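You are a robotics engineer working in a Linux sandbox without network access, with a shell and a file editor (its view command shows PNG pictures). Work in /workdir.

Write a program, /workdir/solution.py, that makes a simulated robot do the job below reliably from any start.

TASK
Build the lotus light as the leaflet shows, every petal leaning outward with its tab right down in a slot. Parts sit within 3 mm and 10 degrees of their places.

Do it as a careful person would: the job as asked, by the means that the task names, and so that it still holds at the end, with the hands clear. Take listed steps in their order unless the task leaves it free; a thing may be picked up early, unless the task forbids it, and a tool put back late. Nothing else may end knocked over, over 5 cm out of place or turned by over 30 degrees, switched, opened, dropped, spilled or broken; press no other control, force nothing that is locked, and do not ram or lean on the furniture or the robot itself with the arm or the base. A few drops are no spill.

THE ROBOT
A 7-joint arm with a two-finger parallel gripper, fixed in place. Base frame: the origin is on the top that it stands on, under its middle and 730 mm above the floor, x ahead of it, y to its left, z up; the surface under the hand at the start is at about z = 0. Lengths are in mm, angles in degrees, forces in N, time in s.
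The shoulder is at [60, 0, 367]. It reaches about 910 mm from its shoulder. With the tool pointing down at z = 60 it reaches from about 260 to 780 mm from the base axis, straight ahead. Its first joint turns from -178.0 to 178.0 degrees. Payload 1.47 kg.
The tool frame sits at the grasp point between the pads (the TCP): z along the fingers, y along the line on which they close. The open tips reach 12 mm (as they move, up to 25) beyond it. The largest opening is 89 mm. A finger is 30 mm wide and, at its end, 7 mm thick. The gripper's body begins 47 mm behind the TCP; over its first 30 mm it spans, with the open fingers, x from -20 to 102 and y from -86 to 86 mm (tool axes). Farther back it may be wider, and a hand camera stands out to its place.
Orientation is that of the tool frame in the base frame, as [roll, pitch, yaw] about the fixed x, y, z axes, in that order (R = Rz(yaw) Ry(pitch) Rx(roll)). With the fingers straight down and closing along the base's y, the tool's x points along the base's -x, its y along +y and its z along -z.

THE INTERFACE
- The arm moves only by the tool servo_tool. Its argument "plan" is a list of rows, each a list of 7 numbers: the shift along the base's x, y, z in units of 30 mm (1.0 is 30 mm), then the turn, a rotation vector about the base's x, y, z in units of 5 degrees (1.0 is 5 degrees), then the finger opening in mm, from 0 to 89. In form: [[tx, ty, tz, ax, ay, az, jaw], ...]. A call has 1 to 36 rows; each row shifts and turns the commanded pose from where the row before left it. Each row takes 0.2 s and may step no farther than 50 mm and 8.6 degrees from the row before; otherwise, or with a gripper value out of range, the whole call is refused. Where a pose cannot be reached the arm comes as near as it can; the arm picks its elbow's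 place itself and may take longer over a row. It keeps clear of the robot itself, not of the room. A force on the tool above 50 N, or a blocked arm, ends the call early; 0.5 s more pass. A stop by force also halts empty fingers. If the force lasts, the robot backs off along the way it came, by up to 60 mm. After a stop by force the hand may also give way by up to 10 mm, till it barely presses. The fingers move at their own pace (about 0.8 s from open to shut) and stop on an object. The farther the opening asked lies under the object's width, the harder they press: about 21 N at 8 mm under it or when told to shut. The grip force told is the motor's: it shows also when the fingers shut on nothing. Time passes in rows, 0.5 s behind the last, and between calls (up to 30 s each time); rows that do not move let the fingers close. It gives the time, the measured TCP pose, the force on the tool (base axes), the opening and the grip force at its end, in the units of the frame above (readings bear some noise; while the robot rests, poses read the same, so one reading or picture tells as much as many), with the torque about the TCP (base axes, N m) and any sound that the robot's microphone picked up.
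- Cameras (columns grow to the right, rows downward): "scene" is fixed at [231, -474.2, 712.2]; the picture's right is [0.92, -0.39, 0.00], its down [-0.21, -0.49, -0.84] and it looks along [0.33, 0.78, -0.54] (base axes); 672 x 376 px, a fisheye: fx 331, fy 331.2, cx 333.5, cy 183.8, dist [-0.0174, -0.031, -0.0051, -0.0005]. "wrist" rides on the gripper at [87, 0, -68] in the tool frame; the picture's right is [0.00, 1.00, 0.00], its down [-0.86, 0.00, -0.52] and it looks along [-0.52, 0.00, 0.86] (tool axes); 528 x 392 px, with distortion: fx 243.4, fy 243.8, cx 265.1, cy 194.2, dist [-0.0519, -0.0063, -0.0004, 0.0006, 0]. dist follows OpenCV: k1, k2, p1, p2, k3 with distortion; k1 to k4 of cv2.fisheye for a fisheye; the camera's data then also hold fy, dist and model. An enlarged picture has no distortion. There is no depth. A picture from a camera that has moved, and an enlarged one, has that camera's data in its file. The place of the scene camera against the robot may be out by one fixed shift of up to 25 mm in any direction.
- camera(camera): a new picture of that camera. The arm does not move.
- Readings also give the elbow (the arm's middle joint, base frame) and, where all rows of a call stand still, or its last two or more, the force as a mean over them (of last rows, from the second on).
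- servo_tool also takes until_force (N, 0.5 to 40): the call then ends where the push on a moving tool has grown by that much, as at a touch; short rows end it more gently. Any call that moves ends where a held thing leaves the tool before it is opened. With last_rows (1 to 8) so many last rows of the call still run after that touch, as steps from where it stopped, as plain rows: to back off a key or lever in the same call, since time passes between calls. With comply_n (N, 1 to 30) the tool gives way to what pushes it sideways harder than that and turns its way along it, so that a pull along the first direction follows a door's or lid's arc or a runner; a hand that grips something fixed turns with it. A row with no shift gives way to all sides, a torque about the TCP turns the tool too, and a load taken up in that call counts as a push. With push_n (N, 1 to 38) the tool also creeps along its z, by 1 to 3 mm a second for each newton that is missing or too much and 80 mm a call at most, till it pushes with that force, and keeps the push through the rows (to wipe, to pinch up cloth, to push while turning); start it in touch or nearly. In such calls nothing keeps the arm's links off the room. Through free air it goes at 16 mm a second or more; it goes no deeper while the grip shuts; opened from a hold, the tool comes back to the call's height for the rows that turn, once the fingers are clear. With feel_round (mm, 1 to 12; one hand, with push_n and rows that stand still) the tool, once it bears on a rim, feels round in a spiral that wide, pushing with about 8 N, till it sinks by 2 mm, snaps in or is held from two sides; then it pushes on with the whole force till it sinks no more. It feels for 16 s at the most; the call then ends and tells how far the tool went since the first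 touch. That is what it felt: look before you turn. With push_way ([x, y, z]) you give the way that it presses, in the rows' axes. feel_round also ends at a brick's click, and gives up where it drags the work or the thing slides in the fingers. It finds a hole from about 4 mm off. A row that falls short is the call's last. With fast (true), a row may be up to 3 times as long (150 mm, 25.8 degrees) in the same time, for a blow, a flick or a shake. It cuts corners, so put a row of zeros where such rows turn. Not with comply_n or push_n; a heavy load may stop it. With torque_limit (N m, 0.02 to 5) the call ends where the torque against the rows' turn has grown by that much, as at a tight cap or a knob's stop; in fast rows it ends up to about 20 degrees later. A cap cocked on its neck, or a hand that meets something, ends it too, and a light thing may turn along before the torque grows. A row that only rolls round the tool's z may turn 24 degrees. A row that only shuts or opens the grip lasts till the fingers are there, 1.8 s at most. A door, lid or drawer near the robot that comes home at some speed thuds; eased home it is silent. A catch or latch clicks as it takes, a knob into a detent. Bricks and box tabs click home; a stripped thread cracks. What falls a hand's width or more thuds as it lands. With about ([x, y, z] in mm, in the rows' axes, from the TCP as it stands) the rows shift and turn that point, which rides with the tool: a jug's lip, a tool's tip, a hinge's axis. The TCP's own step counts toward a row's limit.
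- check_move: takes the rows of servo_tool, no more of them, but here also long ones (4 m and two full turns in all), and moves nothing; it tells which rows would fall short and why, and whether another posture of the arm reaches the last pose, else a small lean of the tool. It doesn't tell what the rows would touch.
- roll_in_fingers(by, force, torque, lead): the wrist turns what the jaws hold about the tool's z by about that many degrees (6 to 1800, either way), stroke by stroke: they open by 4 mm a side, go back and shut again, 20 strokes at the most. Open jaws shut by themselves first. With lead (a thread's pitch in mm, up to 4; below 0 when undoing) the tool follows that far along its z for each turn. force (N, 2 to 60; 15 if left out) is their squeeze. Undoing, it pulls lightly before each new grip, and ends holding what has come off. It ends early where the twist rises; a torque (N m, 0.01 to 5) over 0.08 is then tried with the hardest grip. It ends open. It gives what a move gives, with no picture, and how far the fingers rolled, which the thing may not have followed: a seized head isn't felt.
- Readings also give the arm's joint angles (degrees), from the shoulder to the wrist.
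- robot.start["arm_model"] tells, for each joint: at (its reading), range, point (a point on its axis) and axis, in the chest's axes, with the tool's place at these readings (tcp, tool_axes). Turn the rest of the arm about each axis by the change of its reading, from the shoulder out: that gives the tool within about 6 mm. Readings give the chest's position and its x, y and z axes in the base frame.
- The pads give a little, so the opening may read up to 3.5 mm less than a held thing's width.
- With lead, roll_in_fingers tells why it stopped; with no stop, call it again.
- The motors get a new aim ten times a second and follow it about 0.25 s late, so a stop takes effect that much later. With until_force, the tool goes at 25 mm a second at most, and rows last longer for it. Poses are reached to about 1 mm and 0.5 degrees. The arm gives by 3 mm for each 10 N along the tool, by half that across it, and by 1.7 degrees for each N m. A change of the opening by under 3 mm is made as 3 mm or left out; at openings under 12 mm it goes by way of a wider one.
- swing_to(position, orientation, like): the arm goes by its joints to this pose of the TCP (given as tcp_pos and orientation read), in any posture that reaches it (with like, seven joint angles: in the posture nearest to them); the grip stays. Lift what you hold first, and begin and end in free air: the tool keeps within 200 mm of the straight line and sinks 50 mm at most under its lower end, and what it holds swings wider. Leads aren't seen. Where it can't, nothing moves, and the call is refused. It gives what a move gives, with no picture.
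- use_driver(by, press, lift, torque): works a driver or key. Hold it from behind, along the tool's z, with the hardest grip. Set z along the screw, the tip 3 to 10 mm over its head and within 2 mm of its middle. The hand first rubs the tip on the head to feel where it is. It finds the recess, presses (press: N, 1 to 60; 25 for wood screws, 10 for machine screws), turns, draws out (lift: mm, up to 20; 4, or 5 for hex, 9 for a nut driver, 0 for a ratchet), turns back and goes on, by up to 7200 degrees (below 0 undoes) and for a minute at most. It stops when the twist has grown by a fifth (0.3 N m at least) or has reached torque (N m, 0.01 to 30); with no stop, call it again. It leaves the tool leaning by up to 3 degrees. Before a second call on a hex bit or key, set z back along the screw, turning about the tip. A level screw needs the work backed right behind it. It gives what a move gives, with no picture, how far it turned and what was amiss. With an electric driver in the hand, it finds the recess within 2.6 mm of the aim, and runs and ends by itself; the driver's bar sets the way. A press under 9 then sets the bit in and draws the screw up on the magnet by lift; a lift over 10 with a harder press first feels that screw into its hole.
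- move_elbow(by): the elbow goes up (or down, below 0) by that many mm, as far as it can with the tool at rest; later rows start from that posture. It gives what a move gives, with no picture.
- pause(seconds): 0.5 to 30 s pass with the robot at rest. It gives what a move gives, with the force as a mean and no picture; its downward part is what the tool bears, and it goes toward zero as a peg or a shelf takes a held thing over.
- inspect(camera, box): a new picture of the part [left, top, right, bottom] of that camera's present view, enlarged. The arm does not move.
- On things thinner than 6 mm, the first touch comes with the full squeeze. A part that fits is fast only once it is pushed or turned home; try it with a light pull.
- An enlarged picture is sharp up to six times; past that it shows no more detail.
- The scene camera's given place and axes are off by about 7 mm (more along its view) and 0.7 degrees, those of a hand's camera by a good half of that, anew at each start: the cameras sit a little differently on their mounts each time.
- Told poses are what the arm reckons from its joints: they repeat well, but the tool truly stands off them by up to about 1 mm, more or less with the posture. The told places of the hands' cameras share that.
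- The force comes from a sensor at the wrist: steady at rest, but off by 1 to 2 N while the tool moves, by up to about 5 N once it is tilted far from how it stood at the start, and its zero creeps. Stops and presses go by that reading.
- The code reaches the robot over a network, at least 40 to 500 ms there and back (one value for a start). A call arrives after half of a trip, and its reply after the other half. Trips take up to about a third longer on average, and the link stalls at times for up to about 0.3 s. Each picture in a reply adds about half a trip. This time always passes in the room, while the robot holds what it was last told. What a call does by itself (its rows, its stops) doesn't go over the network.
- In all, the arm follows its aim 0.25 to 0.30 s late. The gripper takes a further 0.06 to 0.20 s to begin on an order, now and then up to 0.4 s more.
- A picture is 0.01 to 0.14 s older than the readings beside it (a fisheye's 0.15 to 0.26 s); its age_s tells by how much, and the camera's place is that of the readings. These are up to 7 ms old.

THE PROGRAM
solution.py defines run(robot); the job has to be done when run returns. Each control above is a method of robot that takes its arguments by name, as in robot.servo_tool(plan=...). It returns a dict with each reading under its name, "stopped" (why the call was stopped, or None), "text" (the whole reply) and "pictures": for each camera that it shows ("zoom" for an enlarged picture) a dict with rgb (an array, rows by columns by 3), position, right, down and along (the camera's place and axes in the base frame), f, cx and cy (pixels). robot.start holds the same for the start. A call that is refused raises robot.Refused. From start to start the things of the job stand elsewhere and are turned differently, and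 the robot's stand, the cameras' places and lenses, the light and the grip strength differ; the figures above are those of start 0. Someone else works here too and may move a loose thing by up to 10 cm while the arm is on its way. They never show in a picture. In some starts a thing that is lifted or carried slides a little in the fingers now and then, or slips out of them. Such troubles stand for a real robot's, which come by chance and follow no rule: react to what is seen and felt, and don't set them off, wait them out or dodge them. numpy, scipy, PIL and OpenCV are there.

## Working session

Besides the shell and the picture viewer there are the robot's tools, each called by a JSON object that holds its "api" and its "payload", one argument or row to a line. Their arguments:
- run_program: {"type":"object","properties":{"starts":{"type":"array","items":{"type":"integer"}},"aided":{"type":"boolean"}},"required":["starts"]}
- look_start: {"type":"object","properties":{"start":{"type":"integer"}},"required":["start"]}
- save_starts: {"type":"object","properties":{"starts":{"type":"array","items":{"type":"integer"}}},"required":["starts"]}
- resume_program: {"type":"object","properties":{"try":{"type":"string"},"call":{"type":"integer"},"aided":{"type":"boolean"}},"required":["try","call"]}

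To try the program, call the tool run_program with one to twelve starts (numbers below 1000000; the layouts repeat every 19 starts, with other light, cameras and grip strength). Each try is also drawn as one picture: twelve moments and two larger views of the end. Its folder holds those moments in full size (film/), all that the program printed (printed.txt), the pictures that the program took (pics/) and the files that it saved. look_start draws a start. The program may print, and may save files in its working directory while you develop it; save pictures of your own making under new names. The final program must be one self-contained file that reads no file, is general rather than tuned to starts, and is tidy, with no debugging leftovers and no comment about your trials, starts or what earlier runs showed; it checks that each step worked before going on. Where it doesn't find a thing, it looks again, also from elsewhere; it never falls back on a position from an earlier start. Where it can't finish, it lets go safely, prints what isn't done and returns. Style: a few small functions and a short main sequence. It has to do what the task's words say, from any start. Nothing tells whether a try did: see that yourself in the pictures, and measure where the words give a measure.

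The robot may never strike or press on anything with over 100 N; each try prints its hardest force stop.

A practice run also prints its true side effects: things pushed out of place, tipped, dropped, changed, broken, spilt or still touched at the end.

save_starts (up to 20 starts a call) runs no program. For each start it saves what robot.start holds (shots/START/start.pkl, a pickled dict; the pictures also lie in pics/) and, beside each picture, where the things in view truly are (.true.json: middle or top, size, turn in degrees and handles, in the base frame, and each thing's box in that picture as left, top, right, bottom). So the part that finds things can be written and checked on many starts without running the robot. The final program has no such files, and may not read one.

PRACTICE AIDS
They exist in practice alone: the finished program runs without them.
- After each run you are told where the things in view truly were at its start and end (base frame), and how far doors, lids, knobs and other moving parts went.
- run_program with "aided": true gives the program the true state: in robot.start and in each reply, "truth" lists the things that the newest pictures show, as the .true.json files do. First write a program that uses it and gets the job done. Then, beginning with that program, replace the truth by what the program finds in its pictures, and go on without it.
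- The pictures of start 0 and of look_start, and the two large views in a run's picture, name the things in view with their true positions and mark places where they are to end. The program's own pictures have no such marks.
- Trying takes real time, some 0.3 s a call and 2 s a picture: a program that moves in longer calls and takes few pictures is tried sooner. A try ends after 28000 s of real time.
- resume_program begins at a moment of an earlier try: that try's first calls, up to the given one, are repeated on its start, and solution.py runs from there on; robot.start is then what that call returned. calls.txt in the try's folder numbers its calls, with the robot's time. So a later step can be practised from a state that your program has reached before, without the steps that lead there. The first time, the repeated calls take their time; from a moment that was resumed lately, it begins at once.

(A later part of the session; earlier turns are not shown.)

```bash
cd /workdir; ls; wc -l src/*.py; cat dev/build.sh; cat src/a_geom.py src/b_model.py
```

```text
dev
pics
runs
shots
solution.py
src
src_v031
src_v033
src_v038
src_v039
src_v041
start0
tools_truth.py
   94 src/a_geom.py
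  231 src/b_model.py
  172 src/c_vision.py
  284 src/d_arm.py
  361 src/e_job.py
  132 src/f_plan.py
  301 src/g_steps.py
 1575 total
#!/bin/sh
cd /workdir; cat src/*.py dev/z_dev.py > dev/lotus.py
[ -n "$1" ] && cat src/*.py dev/z_dev.py dev/z_log.py dev/$1 > solution.py
exit 0
"""Builds the lotus light: the tea light, then five pink and five white petals.

Everything is found with the wrist camera, by matching models of the kit's parts to its pictures.
Each part is gripped so that the camera sees its foot, lined up with its seat by eye, pushed home
and checked. A part that lies awkwardly is first laid down handier. After a mishap the program
looks again and goes on from what it sees. Poses are 4x4 matrices in the base frame (mm, degrees).
"""
from collections import namedtuple
from contextlib import suppress
from functools import cached_property
from itertools import filterfalse, islice, product

import cv2
import numpy as np
from scipy.optimize import least_squares
from scipy.spatial import KDTree
from scipy.spatial.transform import Rotation

RANDOM = np.random.default_rng(0)
inv, norm = np.linalg.inv, np.linalg.norm


# ---------------------------------------------------------------- geometry

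def pose(position=(0, 0, 0), rotation=np.eye(3)):
    position, rotation = np.asarray(position, float), np.asarray(rotation, float)
    T = np.tile(np.eye(4), np.broadcast_shapes(position.shape[:-1], rotation.shape[:-2]) + (1, 1))
    T[..., :3, :3], T[..., :3, 3] = rotation, position
    return T


def shift(x=0, y=0, z=0):
    return pose((x, y, z))


def turn(axis, angle):
    return twist(np.multiply.outer(angle, np.eye(6)[3 + 'xyz'.index(axis)]))


def twist(steps):
    """Poses from rows of three shifts and a rotation vector."""
    steps = np.asarray(steps, float)
    rotation = Rotation.from_rotvec(steps[..., 3:6].reshape(-1, 3), degrees=True).as_matrix()
    return pose(steps[..., :3], rotation.reshape(steps.shape[:-1] + (3, 3)))


def rotation_vector(R):
    return Rotation.from_matrix(R[..., :3, :3]).as_rotvec(degrees=True)


def placed(T, points):
    """Points of a frame, as the frame's pose (or each of several) places them."""
    return np.asarray(points, float) @ np.swapaxes(T[..., :3, :3], -1, -2) + T[..., None, :3, 3]


def grid(*axes):
    """All combinations of the values, one in a row."""
    return np.stack(np.meshgrid(*axes, indexing='ij'), -1).reshape(-1, len(axes)).astype(float)


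def ring(radius, z, count=24):
    angle = np.arange(count) * 2 * np.pi / count
    return np.c_[radius * np.cos(angle), radius * np.sin(angle), np.full(count, float(z))]


def dot(a, b):
    return (a * b).sum(-1, keepdims=True)


def unit(v):
    return v / (norm(v, axis=-1, keepdims=True) + 1e-9)


def bearing(v):
    return np.degrees(np.arctan2(v[1], v[0]))


def ramp(x, zero, one):
    return np.clip((x - zero) / (one - zero), 0, 1)


def best(scored):
    return max(scored, key=lambda pair: pair[1])


def straight(start, end, count):
    """Evenly spaced poses from one pose to another."""
    steps = twist(np.linspace(0, np.r_[(end - start)[:3, 3], rotation_vector(end @ inv(start))], count + 1))
    return pose(start[:3, 3] + steps[:, :3, 3], steps[:, :3, :3] @ start[:3, :3])


def raised(T, height):
    return pose(np.multiply.outer(height, (0, 0, 1))) @ T


# ---------------------------------------------------------------- models of the parts

# A place to grip a part: the jaws close along the frame's y, from the opening to the width.
Hold = namedtuple('Hold', 'frame width opening cost')


class Shape:
    """A thing to be seen: coloured probe points for a coarse search, and its outline for a fine fit.

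    A probe is (colour, points, weight); a negative weight means that the colour is not there.
    A body is (colour, rings), a closed surface through a stack of rings of points.
    A flat thing has fixed edges (points, outward directions, colours) for its outline.
    """

    def __init__(self, probes, bodies=(), centre=(0, 0, 0), edges=None):
        self.probes, self.centre, self.edges = probes, np.array(centre, float), edges
        self.colours = [colour for colour, _ in bodies]
        self.bodies = [np.concatenate([0 * r[:1] + r[0].mean(0), r, 0 * r[:1] + r[-1].mean(0)])
                       for _, r in bodies]

    @cached_property
    def triangles(self):
        corners, owner = [], []
        for index, a in enumerate(self.bodies):
            b = np.roll(a, -1, 1)
            for trio in ((a[:-1], b[:-1], b[1:]), (a[:-1], b[1:], a[1:])):
                corners.append(np.stack(trio, 2).reshape(-1, 3, 3))
                owner.append(np.full(len(corners[-1]), index))
        return np.concatenate(corners), np.concatenate(owner)

    @cached_property
    def cloud(self):
        corners = self.triangles[0]
        return np.unique(np.r_[corners[:, 0], corners.mean(1)].round(1), axis=0)

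    @cached_property
    def radius(self):
        return norm(self.cloud - self.centre, axis=1).max()

    def first_hit(self, eye, targets):
        """For rays from the eye: how far (1 at the target) they first meet a body, and which."""
        corners, owner = self.triangles
        u, v, s = corners[:, 1] - corners[:, 0], corners[:, 2] - corners[:, 0], eye - corners[:, 0]
        rays, q = targets - eye, np.cross(s, u)
        det = rays @ np.cross(v, u).T + 1e-12
        a, b, t = rays @ np.cross(v, s).T / det, rays @ q.T / det, (v * q).sum(1) / det
        t = np.where((a >= 0) & (b >= 0) & (a + b <= 1) & (t > 0), t, np.inf)
        return t.min(1), owner[t.argmin(1)]

    def outline(self, eye):
        """Visible silhouette: points, their outward directions, and the colour inside."""
        if self.edges:
            return self.edges
        found = []
        for index, a in enumerate(self.bodies):
            b = np.roll(a, -1, 1)
            normal = unit(np.cross(b[1:] - a[:-1], a[1:] - b[:-1]))
            front = (normal * (eye - (a[:-1] + a[1:] + b[:-1] + b[1:]) / 4)).sum(-1) > 0
            lengthwise = (a[:-1], a[1:], normal + np.roll(normal, 1, 1), front != np.roll(front, 1, 1))
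            crosswise = (a[1:-1], b[1:-1], normal[1:] + normal[:-1], front[1:] != front[:-1])
            for start, end, out, edge in (lengthwise, crosswise):
                start, step, out = start[edge], (end - start)[edge], out[edge]
                side = unit(np.cross(step, start - eye))
                side *= np.sign((side * out).sum(1))[:, None]
                count = np.round(norm(step, axis=1) / 1.6).astype(int)
                i = np.repeat(np.arange(len(count)), count)
                along = (np.arange(len(i)) - (np.cumsum(count) - count)[i] + 0.5) / count[i]
                found.append((start[i] + along[:, None] * step[i], side[i], np.full(len(i), index)))
        points, sides, body = (np.concatenate(column) for column in zip(*found))
        depth, behind = self.first_hit(eye, points + 0.15 * sides)
        colours = np.array(self.colours)
        seen = np.isinf(depth) | ((depth > 1.005) & (colours[behind] != colours[body]))
        return points[seen], sides[seen], colours[body[seen]]


def block(x, y, bottom, top, bevel):
    """Rings of a box with bevelled edges."""
    def section(a, b, z):
        quarter = np.array([[a, b - bevel, z], [a - bevel, b, z]])
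        half = np.r_[quarter, quarter[::-1] * [-1, 1, 1]]
        return np.r_[half, half * [-1, -1, 1]]
    a, b = x / 2, y / 2
    return np.array([section(a - bevel, b - bevel, bottom), section(a, b, bottom + bevel),
                     section(a, b, top - bevel), section(a - bevel, b - bevel, top)])


class Part(Shape):
    """A loose part of the kit.

    count, width: how many there are, and how wide one is between the jaws.
    sunk, tab: how deep its foot goes into its seat, and how far the foot reaches below the origin.
    settled: its pose in the seat once it is let go. spins: turns that make no difference to it.
    holds: where it can be gripped. leans: leans of the hand that leave its foot in the camera's view.
    rests: groups of tilts at which it can be laid down, the handiest first.
    attitudes: turns to begin a search from. lookalikes: changes of pose that look much the same.
    soft, clearness: whether it bends in the jaws, and how well its outline shows there.
    """


class Petal(Part):
    """Origin under the collar, x the way it leans, z up. It is held by its edges at `centre`."""
    STATIONS = np.array([0, .06, .12, .2, .28, .36, .44, .52, .6, .68, .76, .84, .92, 1])
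    count, sunk, tab = 5, 14, 14
    soft, clearness, spins = True, 0.7, [np.eye(4)]

    def __init__(self, colour, root, slope, length, cup, half_widths, rim, crease, give, rest, leans, settled):
        half, rim = np.array(half_widths), np.array(rim)
        blade = shift(root[0], 0, root[1]) @ turn('y', slope)
        across = np.linspace(-1, 1, 7)
        depth = cup * (half[:, None] / 20) ** 2 * (1 - across ** 2) - rim[:, None]
        sheet = np.stack(np.broadcast_arrays(depth, half[:, None] * across, length * self.STATIONS[:, None]), -1)
        rings = np.concatenate([sheet + [0.65, 0, 0], sheet[:, ::-1] - [0.65, 0, 0]], 1)
        edge = np.concatenate([sheet[2:, 0], sheet[2:, -1]])
        beyond = edge + 3.5 * unit(edge - sheet[6, [0, -1]].mean(0))
        inside = (sheet[2:-1] * [1, 0.85, 1])[:, [0, 1, 3, 5, 6]].reshape(-1, 3)
        probes = [(colour, placed(blade, inside), 1), (colour, placed(blade, beyond), -0.7),
                  ('collar', grid([-2, 2], [-6, 0, 6], [3, 8]), 0.3)]
        bodies = [(colour, placed(blade, rings)), ('collar', block(7.9, 17.9, 0, 11.2, 0.4)),
                  ('collar', block(3.9, 14.0, -self.tab, 1, 0.55))]
        super().__init__(probes, bodies, placed(blade, sheet[half.argmax(), [0, -1]]).mean(0))
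        self.colour, self.name, self.width, self.give = colour, colour + ' petal', 2 * half.max(), give
        self.rests, self.leans, self.settled = ((rest, 35, 10), (152 - slope, 174 - slope)), leans, settled
        self.lookalikes = [turn('y', slope) @ turn('z', 180) @ turn('y', -slope), *turn('y', [-10, 10])]
        self.attitudes = [turn('z', yaw) @ attitude for yaw in range(0, 360, 30)
                          for attitude in (*turn('y', [2, 40, 75, -70 - slope, 140]), *turn('x', [-65, 65]))]
        self.holds = self.list_holds(spine=placed(blade, sheet[-4:, 3]))
        self.inner_side = np.array([blade[:3, :3] @ (-1, 0, 0), (0, 0, 1)])
        self.crease = np.array([(np.interp(abs(y), (0, 6), crease), y, 11.2) for y in np.linspace(-6, 6, 11)])

    def list_holds(self, spine):
        """By the blade's edges, by the faces of its tip, by the collar from several sides, and by the tab."""
        tip = pose(spine[1:3].mean(0)) @ turn('y', np.degrees(np.arctan2(*(spine[-1] - spine[0])[::2])))
        collar = ((0, 17.9, 0.3), (18, 19.5, 0.9), (-18, 19.5, 0.9), (90, 7.9, 0.6),
                  (70, 13.5, 1.2), (-70, 13.5, 1.2), (45, 18.3, 2), (-45, 18.3, 2))
        return [Hold(pose(self.centre), self.width, self.width + 6, 1.5), Hold(tip @ turn('z', 90), 4, 30, 1),
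                *(Hold(shift(z=3.5) @ turn('z', askew), width, width + 5, cost) for askew, width, cost in collar),
                Hold(shift(z=-7), 14, 24, 0.3)]

    def outline(self, eye):
        """The silhouette and, if that side is seen, the crease between the collar and the blade."""
        crease = self.crease[:len(self.crease) * (self.inner_side @ unit(eye) > 0.3).all()]
        extra = crease, 0 * crease + (1, 0, 0), np.full(len(crease), 'collar')
        return [np.concatenate(column) for column in zip(super().outline(eye), extra)]


class Light(Part):
    """The tea light; origin under its middle."""
    colour, name, width = 'candle', 'tea light', 38
    count, sunk, tab = 1, 8, 0
    soft, clearness, spins = False, 0.55, turn('z', range(0, 360, 30))
    rests, leans, settled = ((0, 20, 40), (90,)), range(-30, 31, 15), shift(z=0.4)
    lookalikes = [shift(z=-6) @ turn(axis, angle) @ shift(z=6) for axis in 'xy' for angle in (180, -50, -25, 25, 50)]
    attitudes = [np.eye(4)] + [turn('z', yaw) @ turn('y', tilt) for yaw in range(0, 360, 30) for tilt in (40, 90, 140)]

    def __init__(self):
        def lathe(*profile):
            return np.array([ring(radius, z) for radius, z in profile])
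        probes = [('cream', np.r_[ring(16, 2), ring(16, 18)], 1), ('cream', ring(25, 10), -0.5),
                  ('flame', np.r_[ring(2, 24, 4), ring(2, 29, 4)], 0.3)]
        bodies = [('cream', lathe((18, 0), (19, 1), (19, 10), (19, 18.6), (18, 19.6))),
                  ('flame', lathe((2.75, 19.8), (4.9, 24.7), (2.95, 31.2), (0.6, 36.7)))]
        super().__init__(probes, bodies, (0, 0, 16))
        self.holds = [Hold(pose(self.centre), self.width, self.width + 6, 0)]


class Base(Shape):
    """The lotus base; origin in the middle of its top, x toward an inner slot."""
    INNER = [turn('z', 72 * k) @ shift(33) for k in range(5)]
    OUTER = [turn('z', 36 + 72 * k) @ shift(53) for k in range(5)]
    SLOT = np.array([2.15, 7.2, 0])

    def __init__(self):
        slots = np.array(self.INNER + self.OUTER)
        probes = [('green', np.r_[ring(25, 0, 6), ring(45, 0, 12), ring(60, 0)], 1), ('green', ring(95, -20), -1),
                  ('dark', placed(slots, grid([0], [-4, 0, 4], [0])).reshape(-1, 3), 0.5)]
        rim = np.r_[grid([-1, 1], np.linspace(-0.8, 0.8, 8), [0]), grid([-0.5, 0, 0.5], [-1, 1], [0])]
        points = placed(slots, rim * self.SLOT).reshape(-1, 3)
        sides = placed(slots, rim * self.SLOT - np.trunc(rim)).reshape(-1, 3) - points
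        points = np.r_[points, ring(64, 0, 90), ring(19.6, 0, 30)]
        edges = points, np.r_[sides, ring(1, 0, 90), -ring(1, 0, 30)], np.full(len(points), 'green')
        super().__init__(probes, [('green', np.array([ring(64, -20), ring(64, -0.2)]))], edges=edges)


class Flower(Shape):
    """The base and the parts seated in it, as one thing."""

    def __init__(self, seated):
        self.members = [(BASE, np.eye(4))] + [(part, seat @ part.settled) for part, seat in seated]
        super().__init__([(colour, placed(T, points), weight)
                          for shape, T in self.members for colour, points, weight in shape.probes])

    def outline(self, eye):
        found = []
        for shape, T in self.members:
            points, sides, colours = shape.outline(placed(inv(T), eye)[0])
            points, sides = placed(T, points), sides @ T[:3, :3].T
            shown = unhidden(points + 0.3 * sides, eye, [other for other in self.members if other[1] is not T])
            found.append((points[shown], sides[shown], colours[shown]))
        return [np.concatenate(column) for column in zip(*found)]


def border(half_x, half_y, z):
    """Points round a rectangle."""
    along = np.linspace(-0.95, 0.95, 16)
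    return np.r_[grid([-1, 1], along, [1]), grid(along, [-1, 1], [1])] * [half_x, half_y, z]


PINK = Petal('pink', root=(1.3, 9.6), slope=47.5, length=62.7, cup=2.6,
             half_widths=[10.08, 14.34, 18.13, 22.19, 25.24, 27.32, 28.21, 27.94, 26.35, 23.56, 19.65, 14.74, 8.81, .3],
             rim=[-.32, -.92, -1.43, -1.79, -2.01, -2.22, -2.52, -2.94, -3.40, -3.81, -3.98, -3.64, -2.57, -1.09],
             crease=(3.75, 3.75), give=0.4, rest=52, leans=range(-25, 31, 5),
             settled=shift(0.45, 0, 0.2) @ turn('y', 1.8))
WHITE = Petal('white', root=(1.6, 10.0), slope=21.0, length=54.5, cup=4.74,
              half_widths=[8.91, 12.75, 15.89, 19.02, 20.57, 21.15, 20.71, 19.27, 17.33, 14.84, 11.96, 8.67, 4.93, .3],
              rim=[.38, .37, .52, .72, .83, .70, .30, -.24, -.77, -1.22, -1.48, -1.49, -1.12, -.45],
              crease=(3.35, 2.55), give=0, rest=73, leans=range(-25, 21, 5),
              settled=shift(0.25, 0, 0.6) @ turn('y', 0.6))
LIGHT, BASE = Light(), Base()
SEATS = {LIGHT: [shift(z=-8) @ spin for spin in LIGHT.spins], PINK: BASE.OUTER, WHITE: BASE.INNER}
RACKS = [(-10, 260, 65), (-10, -230, 65), (-10, 370, 110), (-10, -330, 110)]  # on the board: middle, half length
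BOARD = Shape([('board', border(160 - inset, 400 - inset, 6), np.sign(inset)) for inset in (-25, -6, 6, 25)],
              edges=(np.concatenate([border(160, 400, 4)] + [border(half, 11, 22) + (x, y, 0) for x, y, half in RACKS]),
                     np.tile(np.trunc(border(1, 1, 0)), (5, 1)), np.repeat(['board'] + 4 * ['any'], 64)))
SLOPE = turn('y', -54)  # of the leaflet
LEAFLET = Shape([('white', placed(SLOPE, np.r_[grid([8], range(-200, 201, 20), [0]),
                                               grid(range(10, 150, 14), [-203, 203], [0])]), 1),
                 ('white', np.r_[grid([-10], range(-200, 201, 20), [0]),
                                 grid(range(0, 40, 4), [-222, 222], [0])], -1)],
                [('white', placed(SLOPE @ shift(163), block(326, 420, -1, 0, 0.2)))])
```

```bash
cd /workdir; cat src/c_vision.py
```

```text
# ---------------------------------------------------------------- pictures and model matching

REACHES = (4, 3, 2, 1.2, 0.8, 0.6)  # how far from the outline an edge is sought, round by round


class Eye:
    """What is learnt about the wrist camera: its mount and its colour cast."""

    def __init__(self, picture, tcp):
        self.mount = pose(camera_axes(picture).T @ (picture['position'] - np.array(tcp)))
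        self.f, self.middle = picture['f'], np.array([picture['cx'], picture['cy']])
        self.size, self.grey = np.array(picture['rgb'].shape[1::-1]), np.zeros(2)


def camera_axes(picture):
    return Rotation.from_matrix(np.c_[picture['right'], picture['down'], picture['along']]).as_matrix()


class View:
    """One undistorted picture with its camera."""

    def __init__(self, picture, hand, width, eye):
        self.rgb, self.hand, self.width, self.eye = picture['rgb'].astype(np.float32), hand, width, eye
        self.told = pose(hand[:3, 3], camera_axes(picture))
        self.f, self.middle = picture['f'], np.array([picture['cx'], picture['cy']])
        self.size = np.array(self.rgb.shape[1::-1])

    @property
    def pose(self):
        return self.told @ self.eye.mount

    def project(self, points):
        local = placed(inv(self.pose), points)
        return local[..., :2] * self.f / np.maximum(local[..., 2:], 1) + self.middle

    @cached_property
    def chroma(self):
        level = np.log(cv2.GaussianBlur(self.rgb, (0, 0), 1.0) + 3)
        return level[..., [0, 2]] - level[..., 1:2]

    @cached_property
    def contrast(self):
        mix = np.float32([[0.3, 0.5, 0.2], [1.5, -1.5, 0], [0, -1.5, 1.5]])
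        return cv2.GaussianBlur(self.rgb, (0, 0), 0.8) @ mix.T

    @cached_property
    def clear(self):
        """1 where the fingers are not in the picture."""
        mask = np.ones(self.rgb.shape[:2], np.float32)
        for low, high in finger_boxes(self.width):
            corners = self.project(placed(self.hand, grid(*zip(low - 1, high + 1))))
            cv2.fillConvexPoly(mask, cv2.convexHull(np.int32(corners.clip(-9999, 9999))), 0)
        return mask

    @cached_property
    def colours(self):
        """How well each pixel fits each material (0 to 1, a half if unknown), by hue against the board's."""
        red, blue = np.moveaxis(self.chroma - self.eye.grey.astype(np.float32), -1, 0)
        level = self.contrast[..., 0]
        lit = ramp(level, 35, 55)
        pale = lit * ramp(np.abs(red + 0.005 - 0.15 * blue), 0.065, 0.035)
        maps = dict(pink=lit * ramp(red, 0.12, 0.22) * ramp(blue, -0.2, -0.1),
                    white=pale * ramp(blue, -0.04, -0.08) * ramp(blue, -0.34, -0.27),
                    collar=lit * ramp(np.abs(red + 0.02), 0.11, 0.07) * ramp(np.abs(blue + 0.38), 0.19, 0.12),
                    cream=lit * ramp(np.abs(red - 0.02), 0.08, 0.05) * ramp(np.abs(blue + 0.2), 0.12, 0.07),
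                    flame=ramp(red, 0.08, 0.16) * ramp(blue, -0.5, -0.65),
                    green=ramp(red, -0.12, -0.2) * ramp(blue, -0.3, -0.42),
                    board=ramp(np.hypot(red, blue), 0.1, 0.06), any=0.5 * lit,
                    dark=ramp(level / (cv2.GaussianBlur(level, (0, 0), 12) + 1), 0.9, 0.6))
        near_flame = cv2.dilate(maps['flame'], np.ones((31, 31)))
        maps['candle'] = np.maximum(maps['cream'], maps['flame']) * (0.9 + 0.1 * near_flame)
        return {name: (0.5 + (fit - 0.5) * self.clear).astype(np.float32) for name, fit in maps.items()}


def sample(image, pixels, outside=0.0):
    flat = pixels.reshape(-1, pixels.shape[-2], 2).astype(np.float32)
    values = cv2.remap(image, flat, None, cv2.INTER_LINEAR, borderValue=(outside,) * 4)
    return values.reshape(pixels.shape[:-1] + image.shape[2:])


def match(shape, poses, views):
    """How well the probes fit at each pose: 1 at best, 0 where nothing is seen."""
    score = 0
    for view, (colour, points, weight) in product(views, shape.probes):
        seen = sample(view.colours[colour], view.project(placed(poses, points)), 0.5)
        score = score + weight * (2 * seen.mean(-1) - 1)
    return score / len(views) / sum(abs(weight) for _, _, weight in shape.probes)


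def search(shape, seeds, views, spread, keep=1, rounds=9, tries=60):
    """Climbs from each seed pose by ever smaller random steps; gives the best poses."""
    kept, spread = np.array(seeds) @ pose(shape.centre), np.array(spread, float)
    for _ in range(rounds):
        steps = RANDOM.normal(size=(len(kept), tries, 6)) * spread
        steps[:, 0] = 0
        poses = kept[:, None] @ twist(steps)
        score = match(shape, poses @ pose(-shape.centre), views)
        order = np.argsort(-score.max(1))[:max(keep, int(0.75 * len(kept)))]
        kept, spread = poses[order, score.argmax(1)[order]], 0.75 * spread
    return kept[:keep] @ pose(-shape.centre)


def find_edges(view, pixels, normals, colours, reach):
    """Offset along each normal of the clearest edge within reach, and how clear it is."""
    steps = np.arange(-reach - 1, reach + 1.01, 0.5)
    line = pixels[:, None] + normals[:, None] * steps[:, None]
    slope = norm(np.gradient(sample(view.contrast, line), 0.5, axis=1), axis=2)
    inside = np.zeros_like(slope)
    for colour in set(colours):
        chosen = colours == colour
        inside[chosen] = sample(view.colours[colour], line[chosen] - 3 * normals[chosen, None])
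    peak = (slope >= np.roll(slope, 1, 1)) & (slope >= np.roll(slope, -1, 1)) & (np.abs(steps) <= reach)
    merit = peak * np.sqrt(slope) * (0.4 + inside) * np.exp(-0.7 * (steps / reach) ** 2)
    at = (np.arange(len(line)), merit.argmax(1))
    near = np.maximum(slope - 0.6 * slope[at][:, None], 0) * (np.abs(steps - steps[at[1], None]) < 2)
    clear = ramp(slope[at], 1.5, 5) * peak[at] * (0.5 + 0.5 * inside[at])
    return (near * steps).sum(1) / (near.sum(1) + 1e-9), clear


def unhidden(points, eye, others):
    """Which points no other thing hides from the eye."""
    shown = np.ones(len(points), bool)
    for shape, T in others:
        local, source = placed(inv(T), points), placed(inv(T), eye)[0]
        near = norm(np.cross(unit(local - source), shape.centre - source), axis=1) < shape.radius
        if near.any():
            shown[near] &= shape.first_hit(source, local[near])[0] > 1
    return shown


def refine(shape, start, views, doubt, others=(), squeeze=1.0, reaches=REACHES):
    """Fits the outline to edges. doubt: how far each shift, turn and the jaws' squeeze may be off.

    Gives the pose and the share of the outline that lies on an edge.
    """
    def posed(x):
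        T, jaws = start @ pose(shape.centre) @ twist(x) @ pose(-shape.centre), views[0].hand[:3, 1]
        T[..., :3, :3] += (squeeze - 1 + x[..., 6, None, None]) * np.outer(jaws, jaws) @ T[..., :3, :3]
        return T

    x, doubt, quality = np.zeros(7), np.r_[doubt, 0][:7] + 1e-4, 0
    for reach in reaches:
        slopes, errors, weights = [], [], []
        for view in views:
            T, eye = posed(x), view.pose[:3, 3]
            points, sides, colours = shape.outline(placed(inv(T), eye)[0])
            scale = view.f / norm(placed(T, shape.centre) - eye)
            pixels, span = view.project(placed(T, points)), max(2, np.ceil(reach * scale))
            shown = ((pixels > span + 2) & (pixels < view.size - span - 3)).all(1)
            shown &= (sample(view.clear, pixels) > 0.5) | (norm(placed(T, points) - eye, axis=1) < 135)
            shown[shown] = unhidden(placed(T, points + 0.3 * sides)[shown], eye, others)
            if not shown.any():
                continue
            points, pixels = points[shown], pixels[shown]
            normals = unit(view.project(placed(T, points + 0.01 * sides[shown])) - pixels)
            offset, clear = find_edges(view, pixels, normals, colours[shown], span)
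            moved = view.project(placed(posed(x + 1e-3 * np.eye(7)), points)) - pixels
            noise = max(0.6, span / 4)
            slopes.append((moved * normals).sum(-1).T / 1e-3 / noise)
            errors.append(offset / noise)
            weights.append(clear)
        if not slopes:
            return start, 0
        J, error, weight = (np.concatenate(column) for column in (slopes, errors, weights))
        step = np.zeros(7)
        for _ in range(6):
            w = 0.25 * weight / (1 + (error - J @ step) ** 2)
            step = np.linalg.solve((J.T * w) @ J + np.diag(doubt ** -2), (J.T * w) @ error - x / doubt ** 2)
        x, quality = x + step, np.mean(weight / (1 + (error - J @ step) ** 2 / 2))
    return start @ pose(shape.centre) @ twist(x) @ pose(-shape.centre), quality
```

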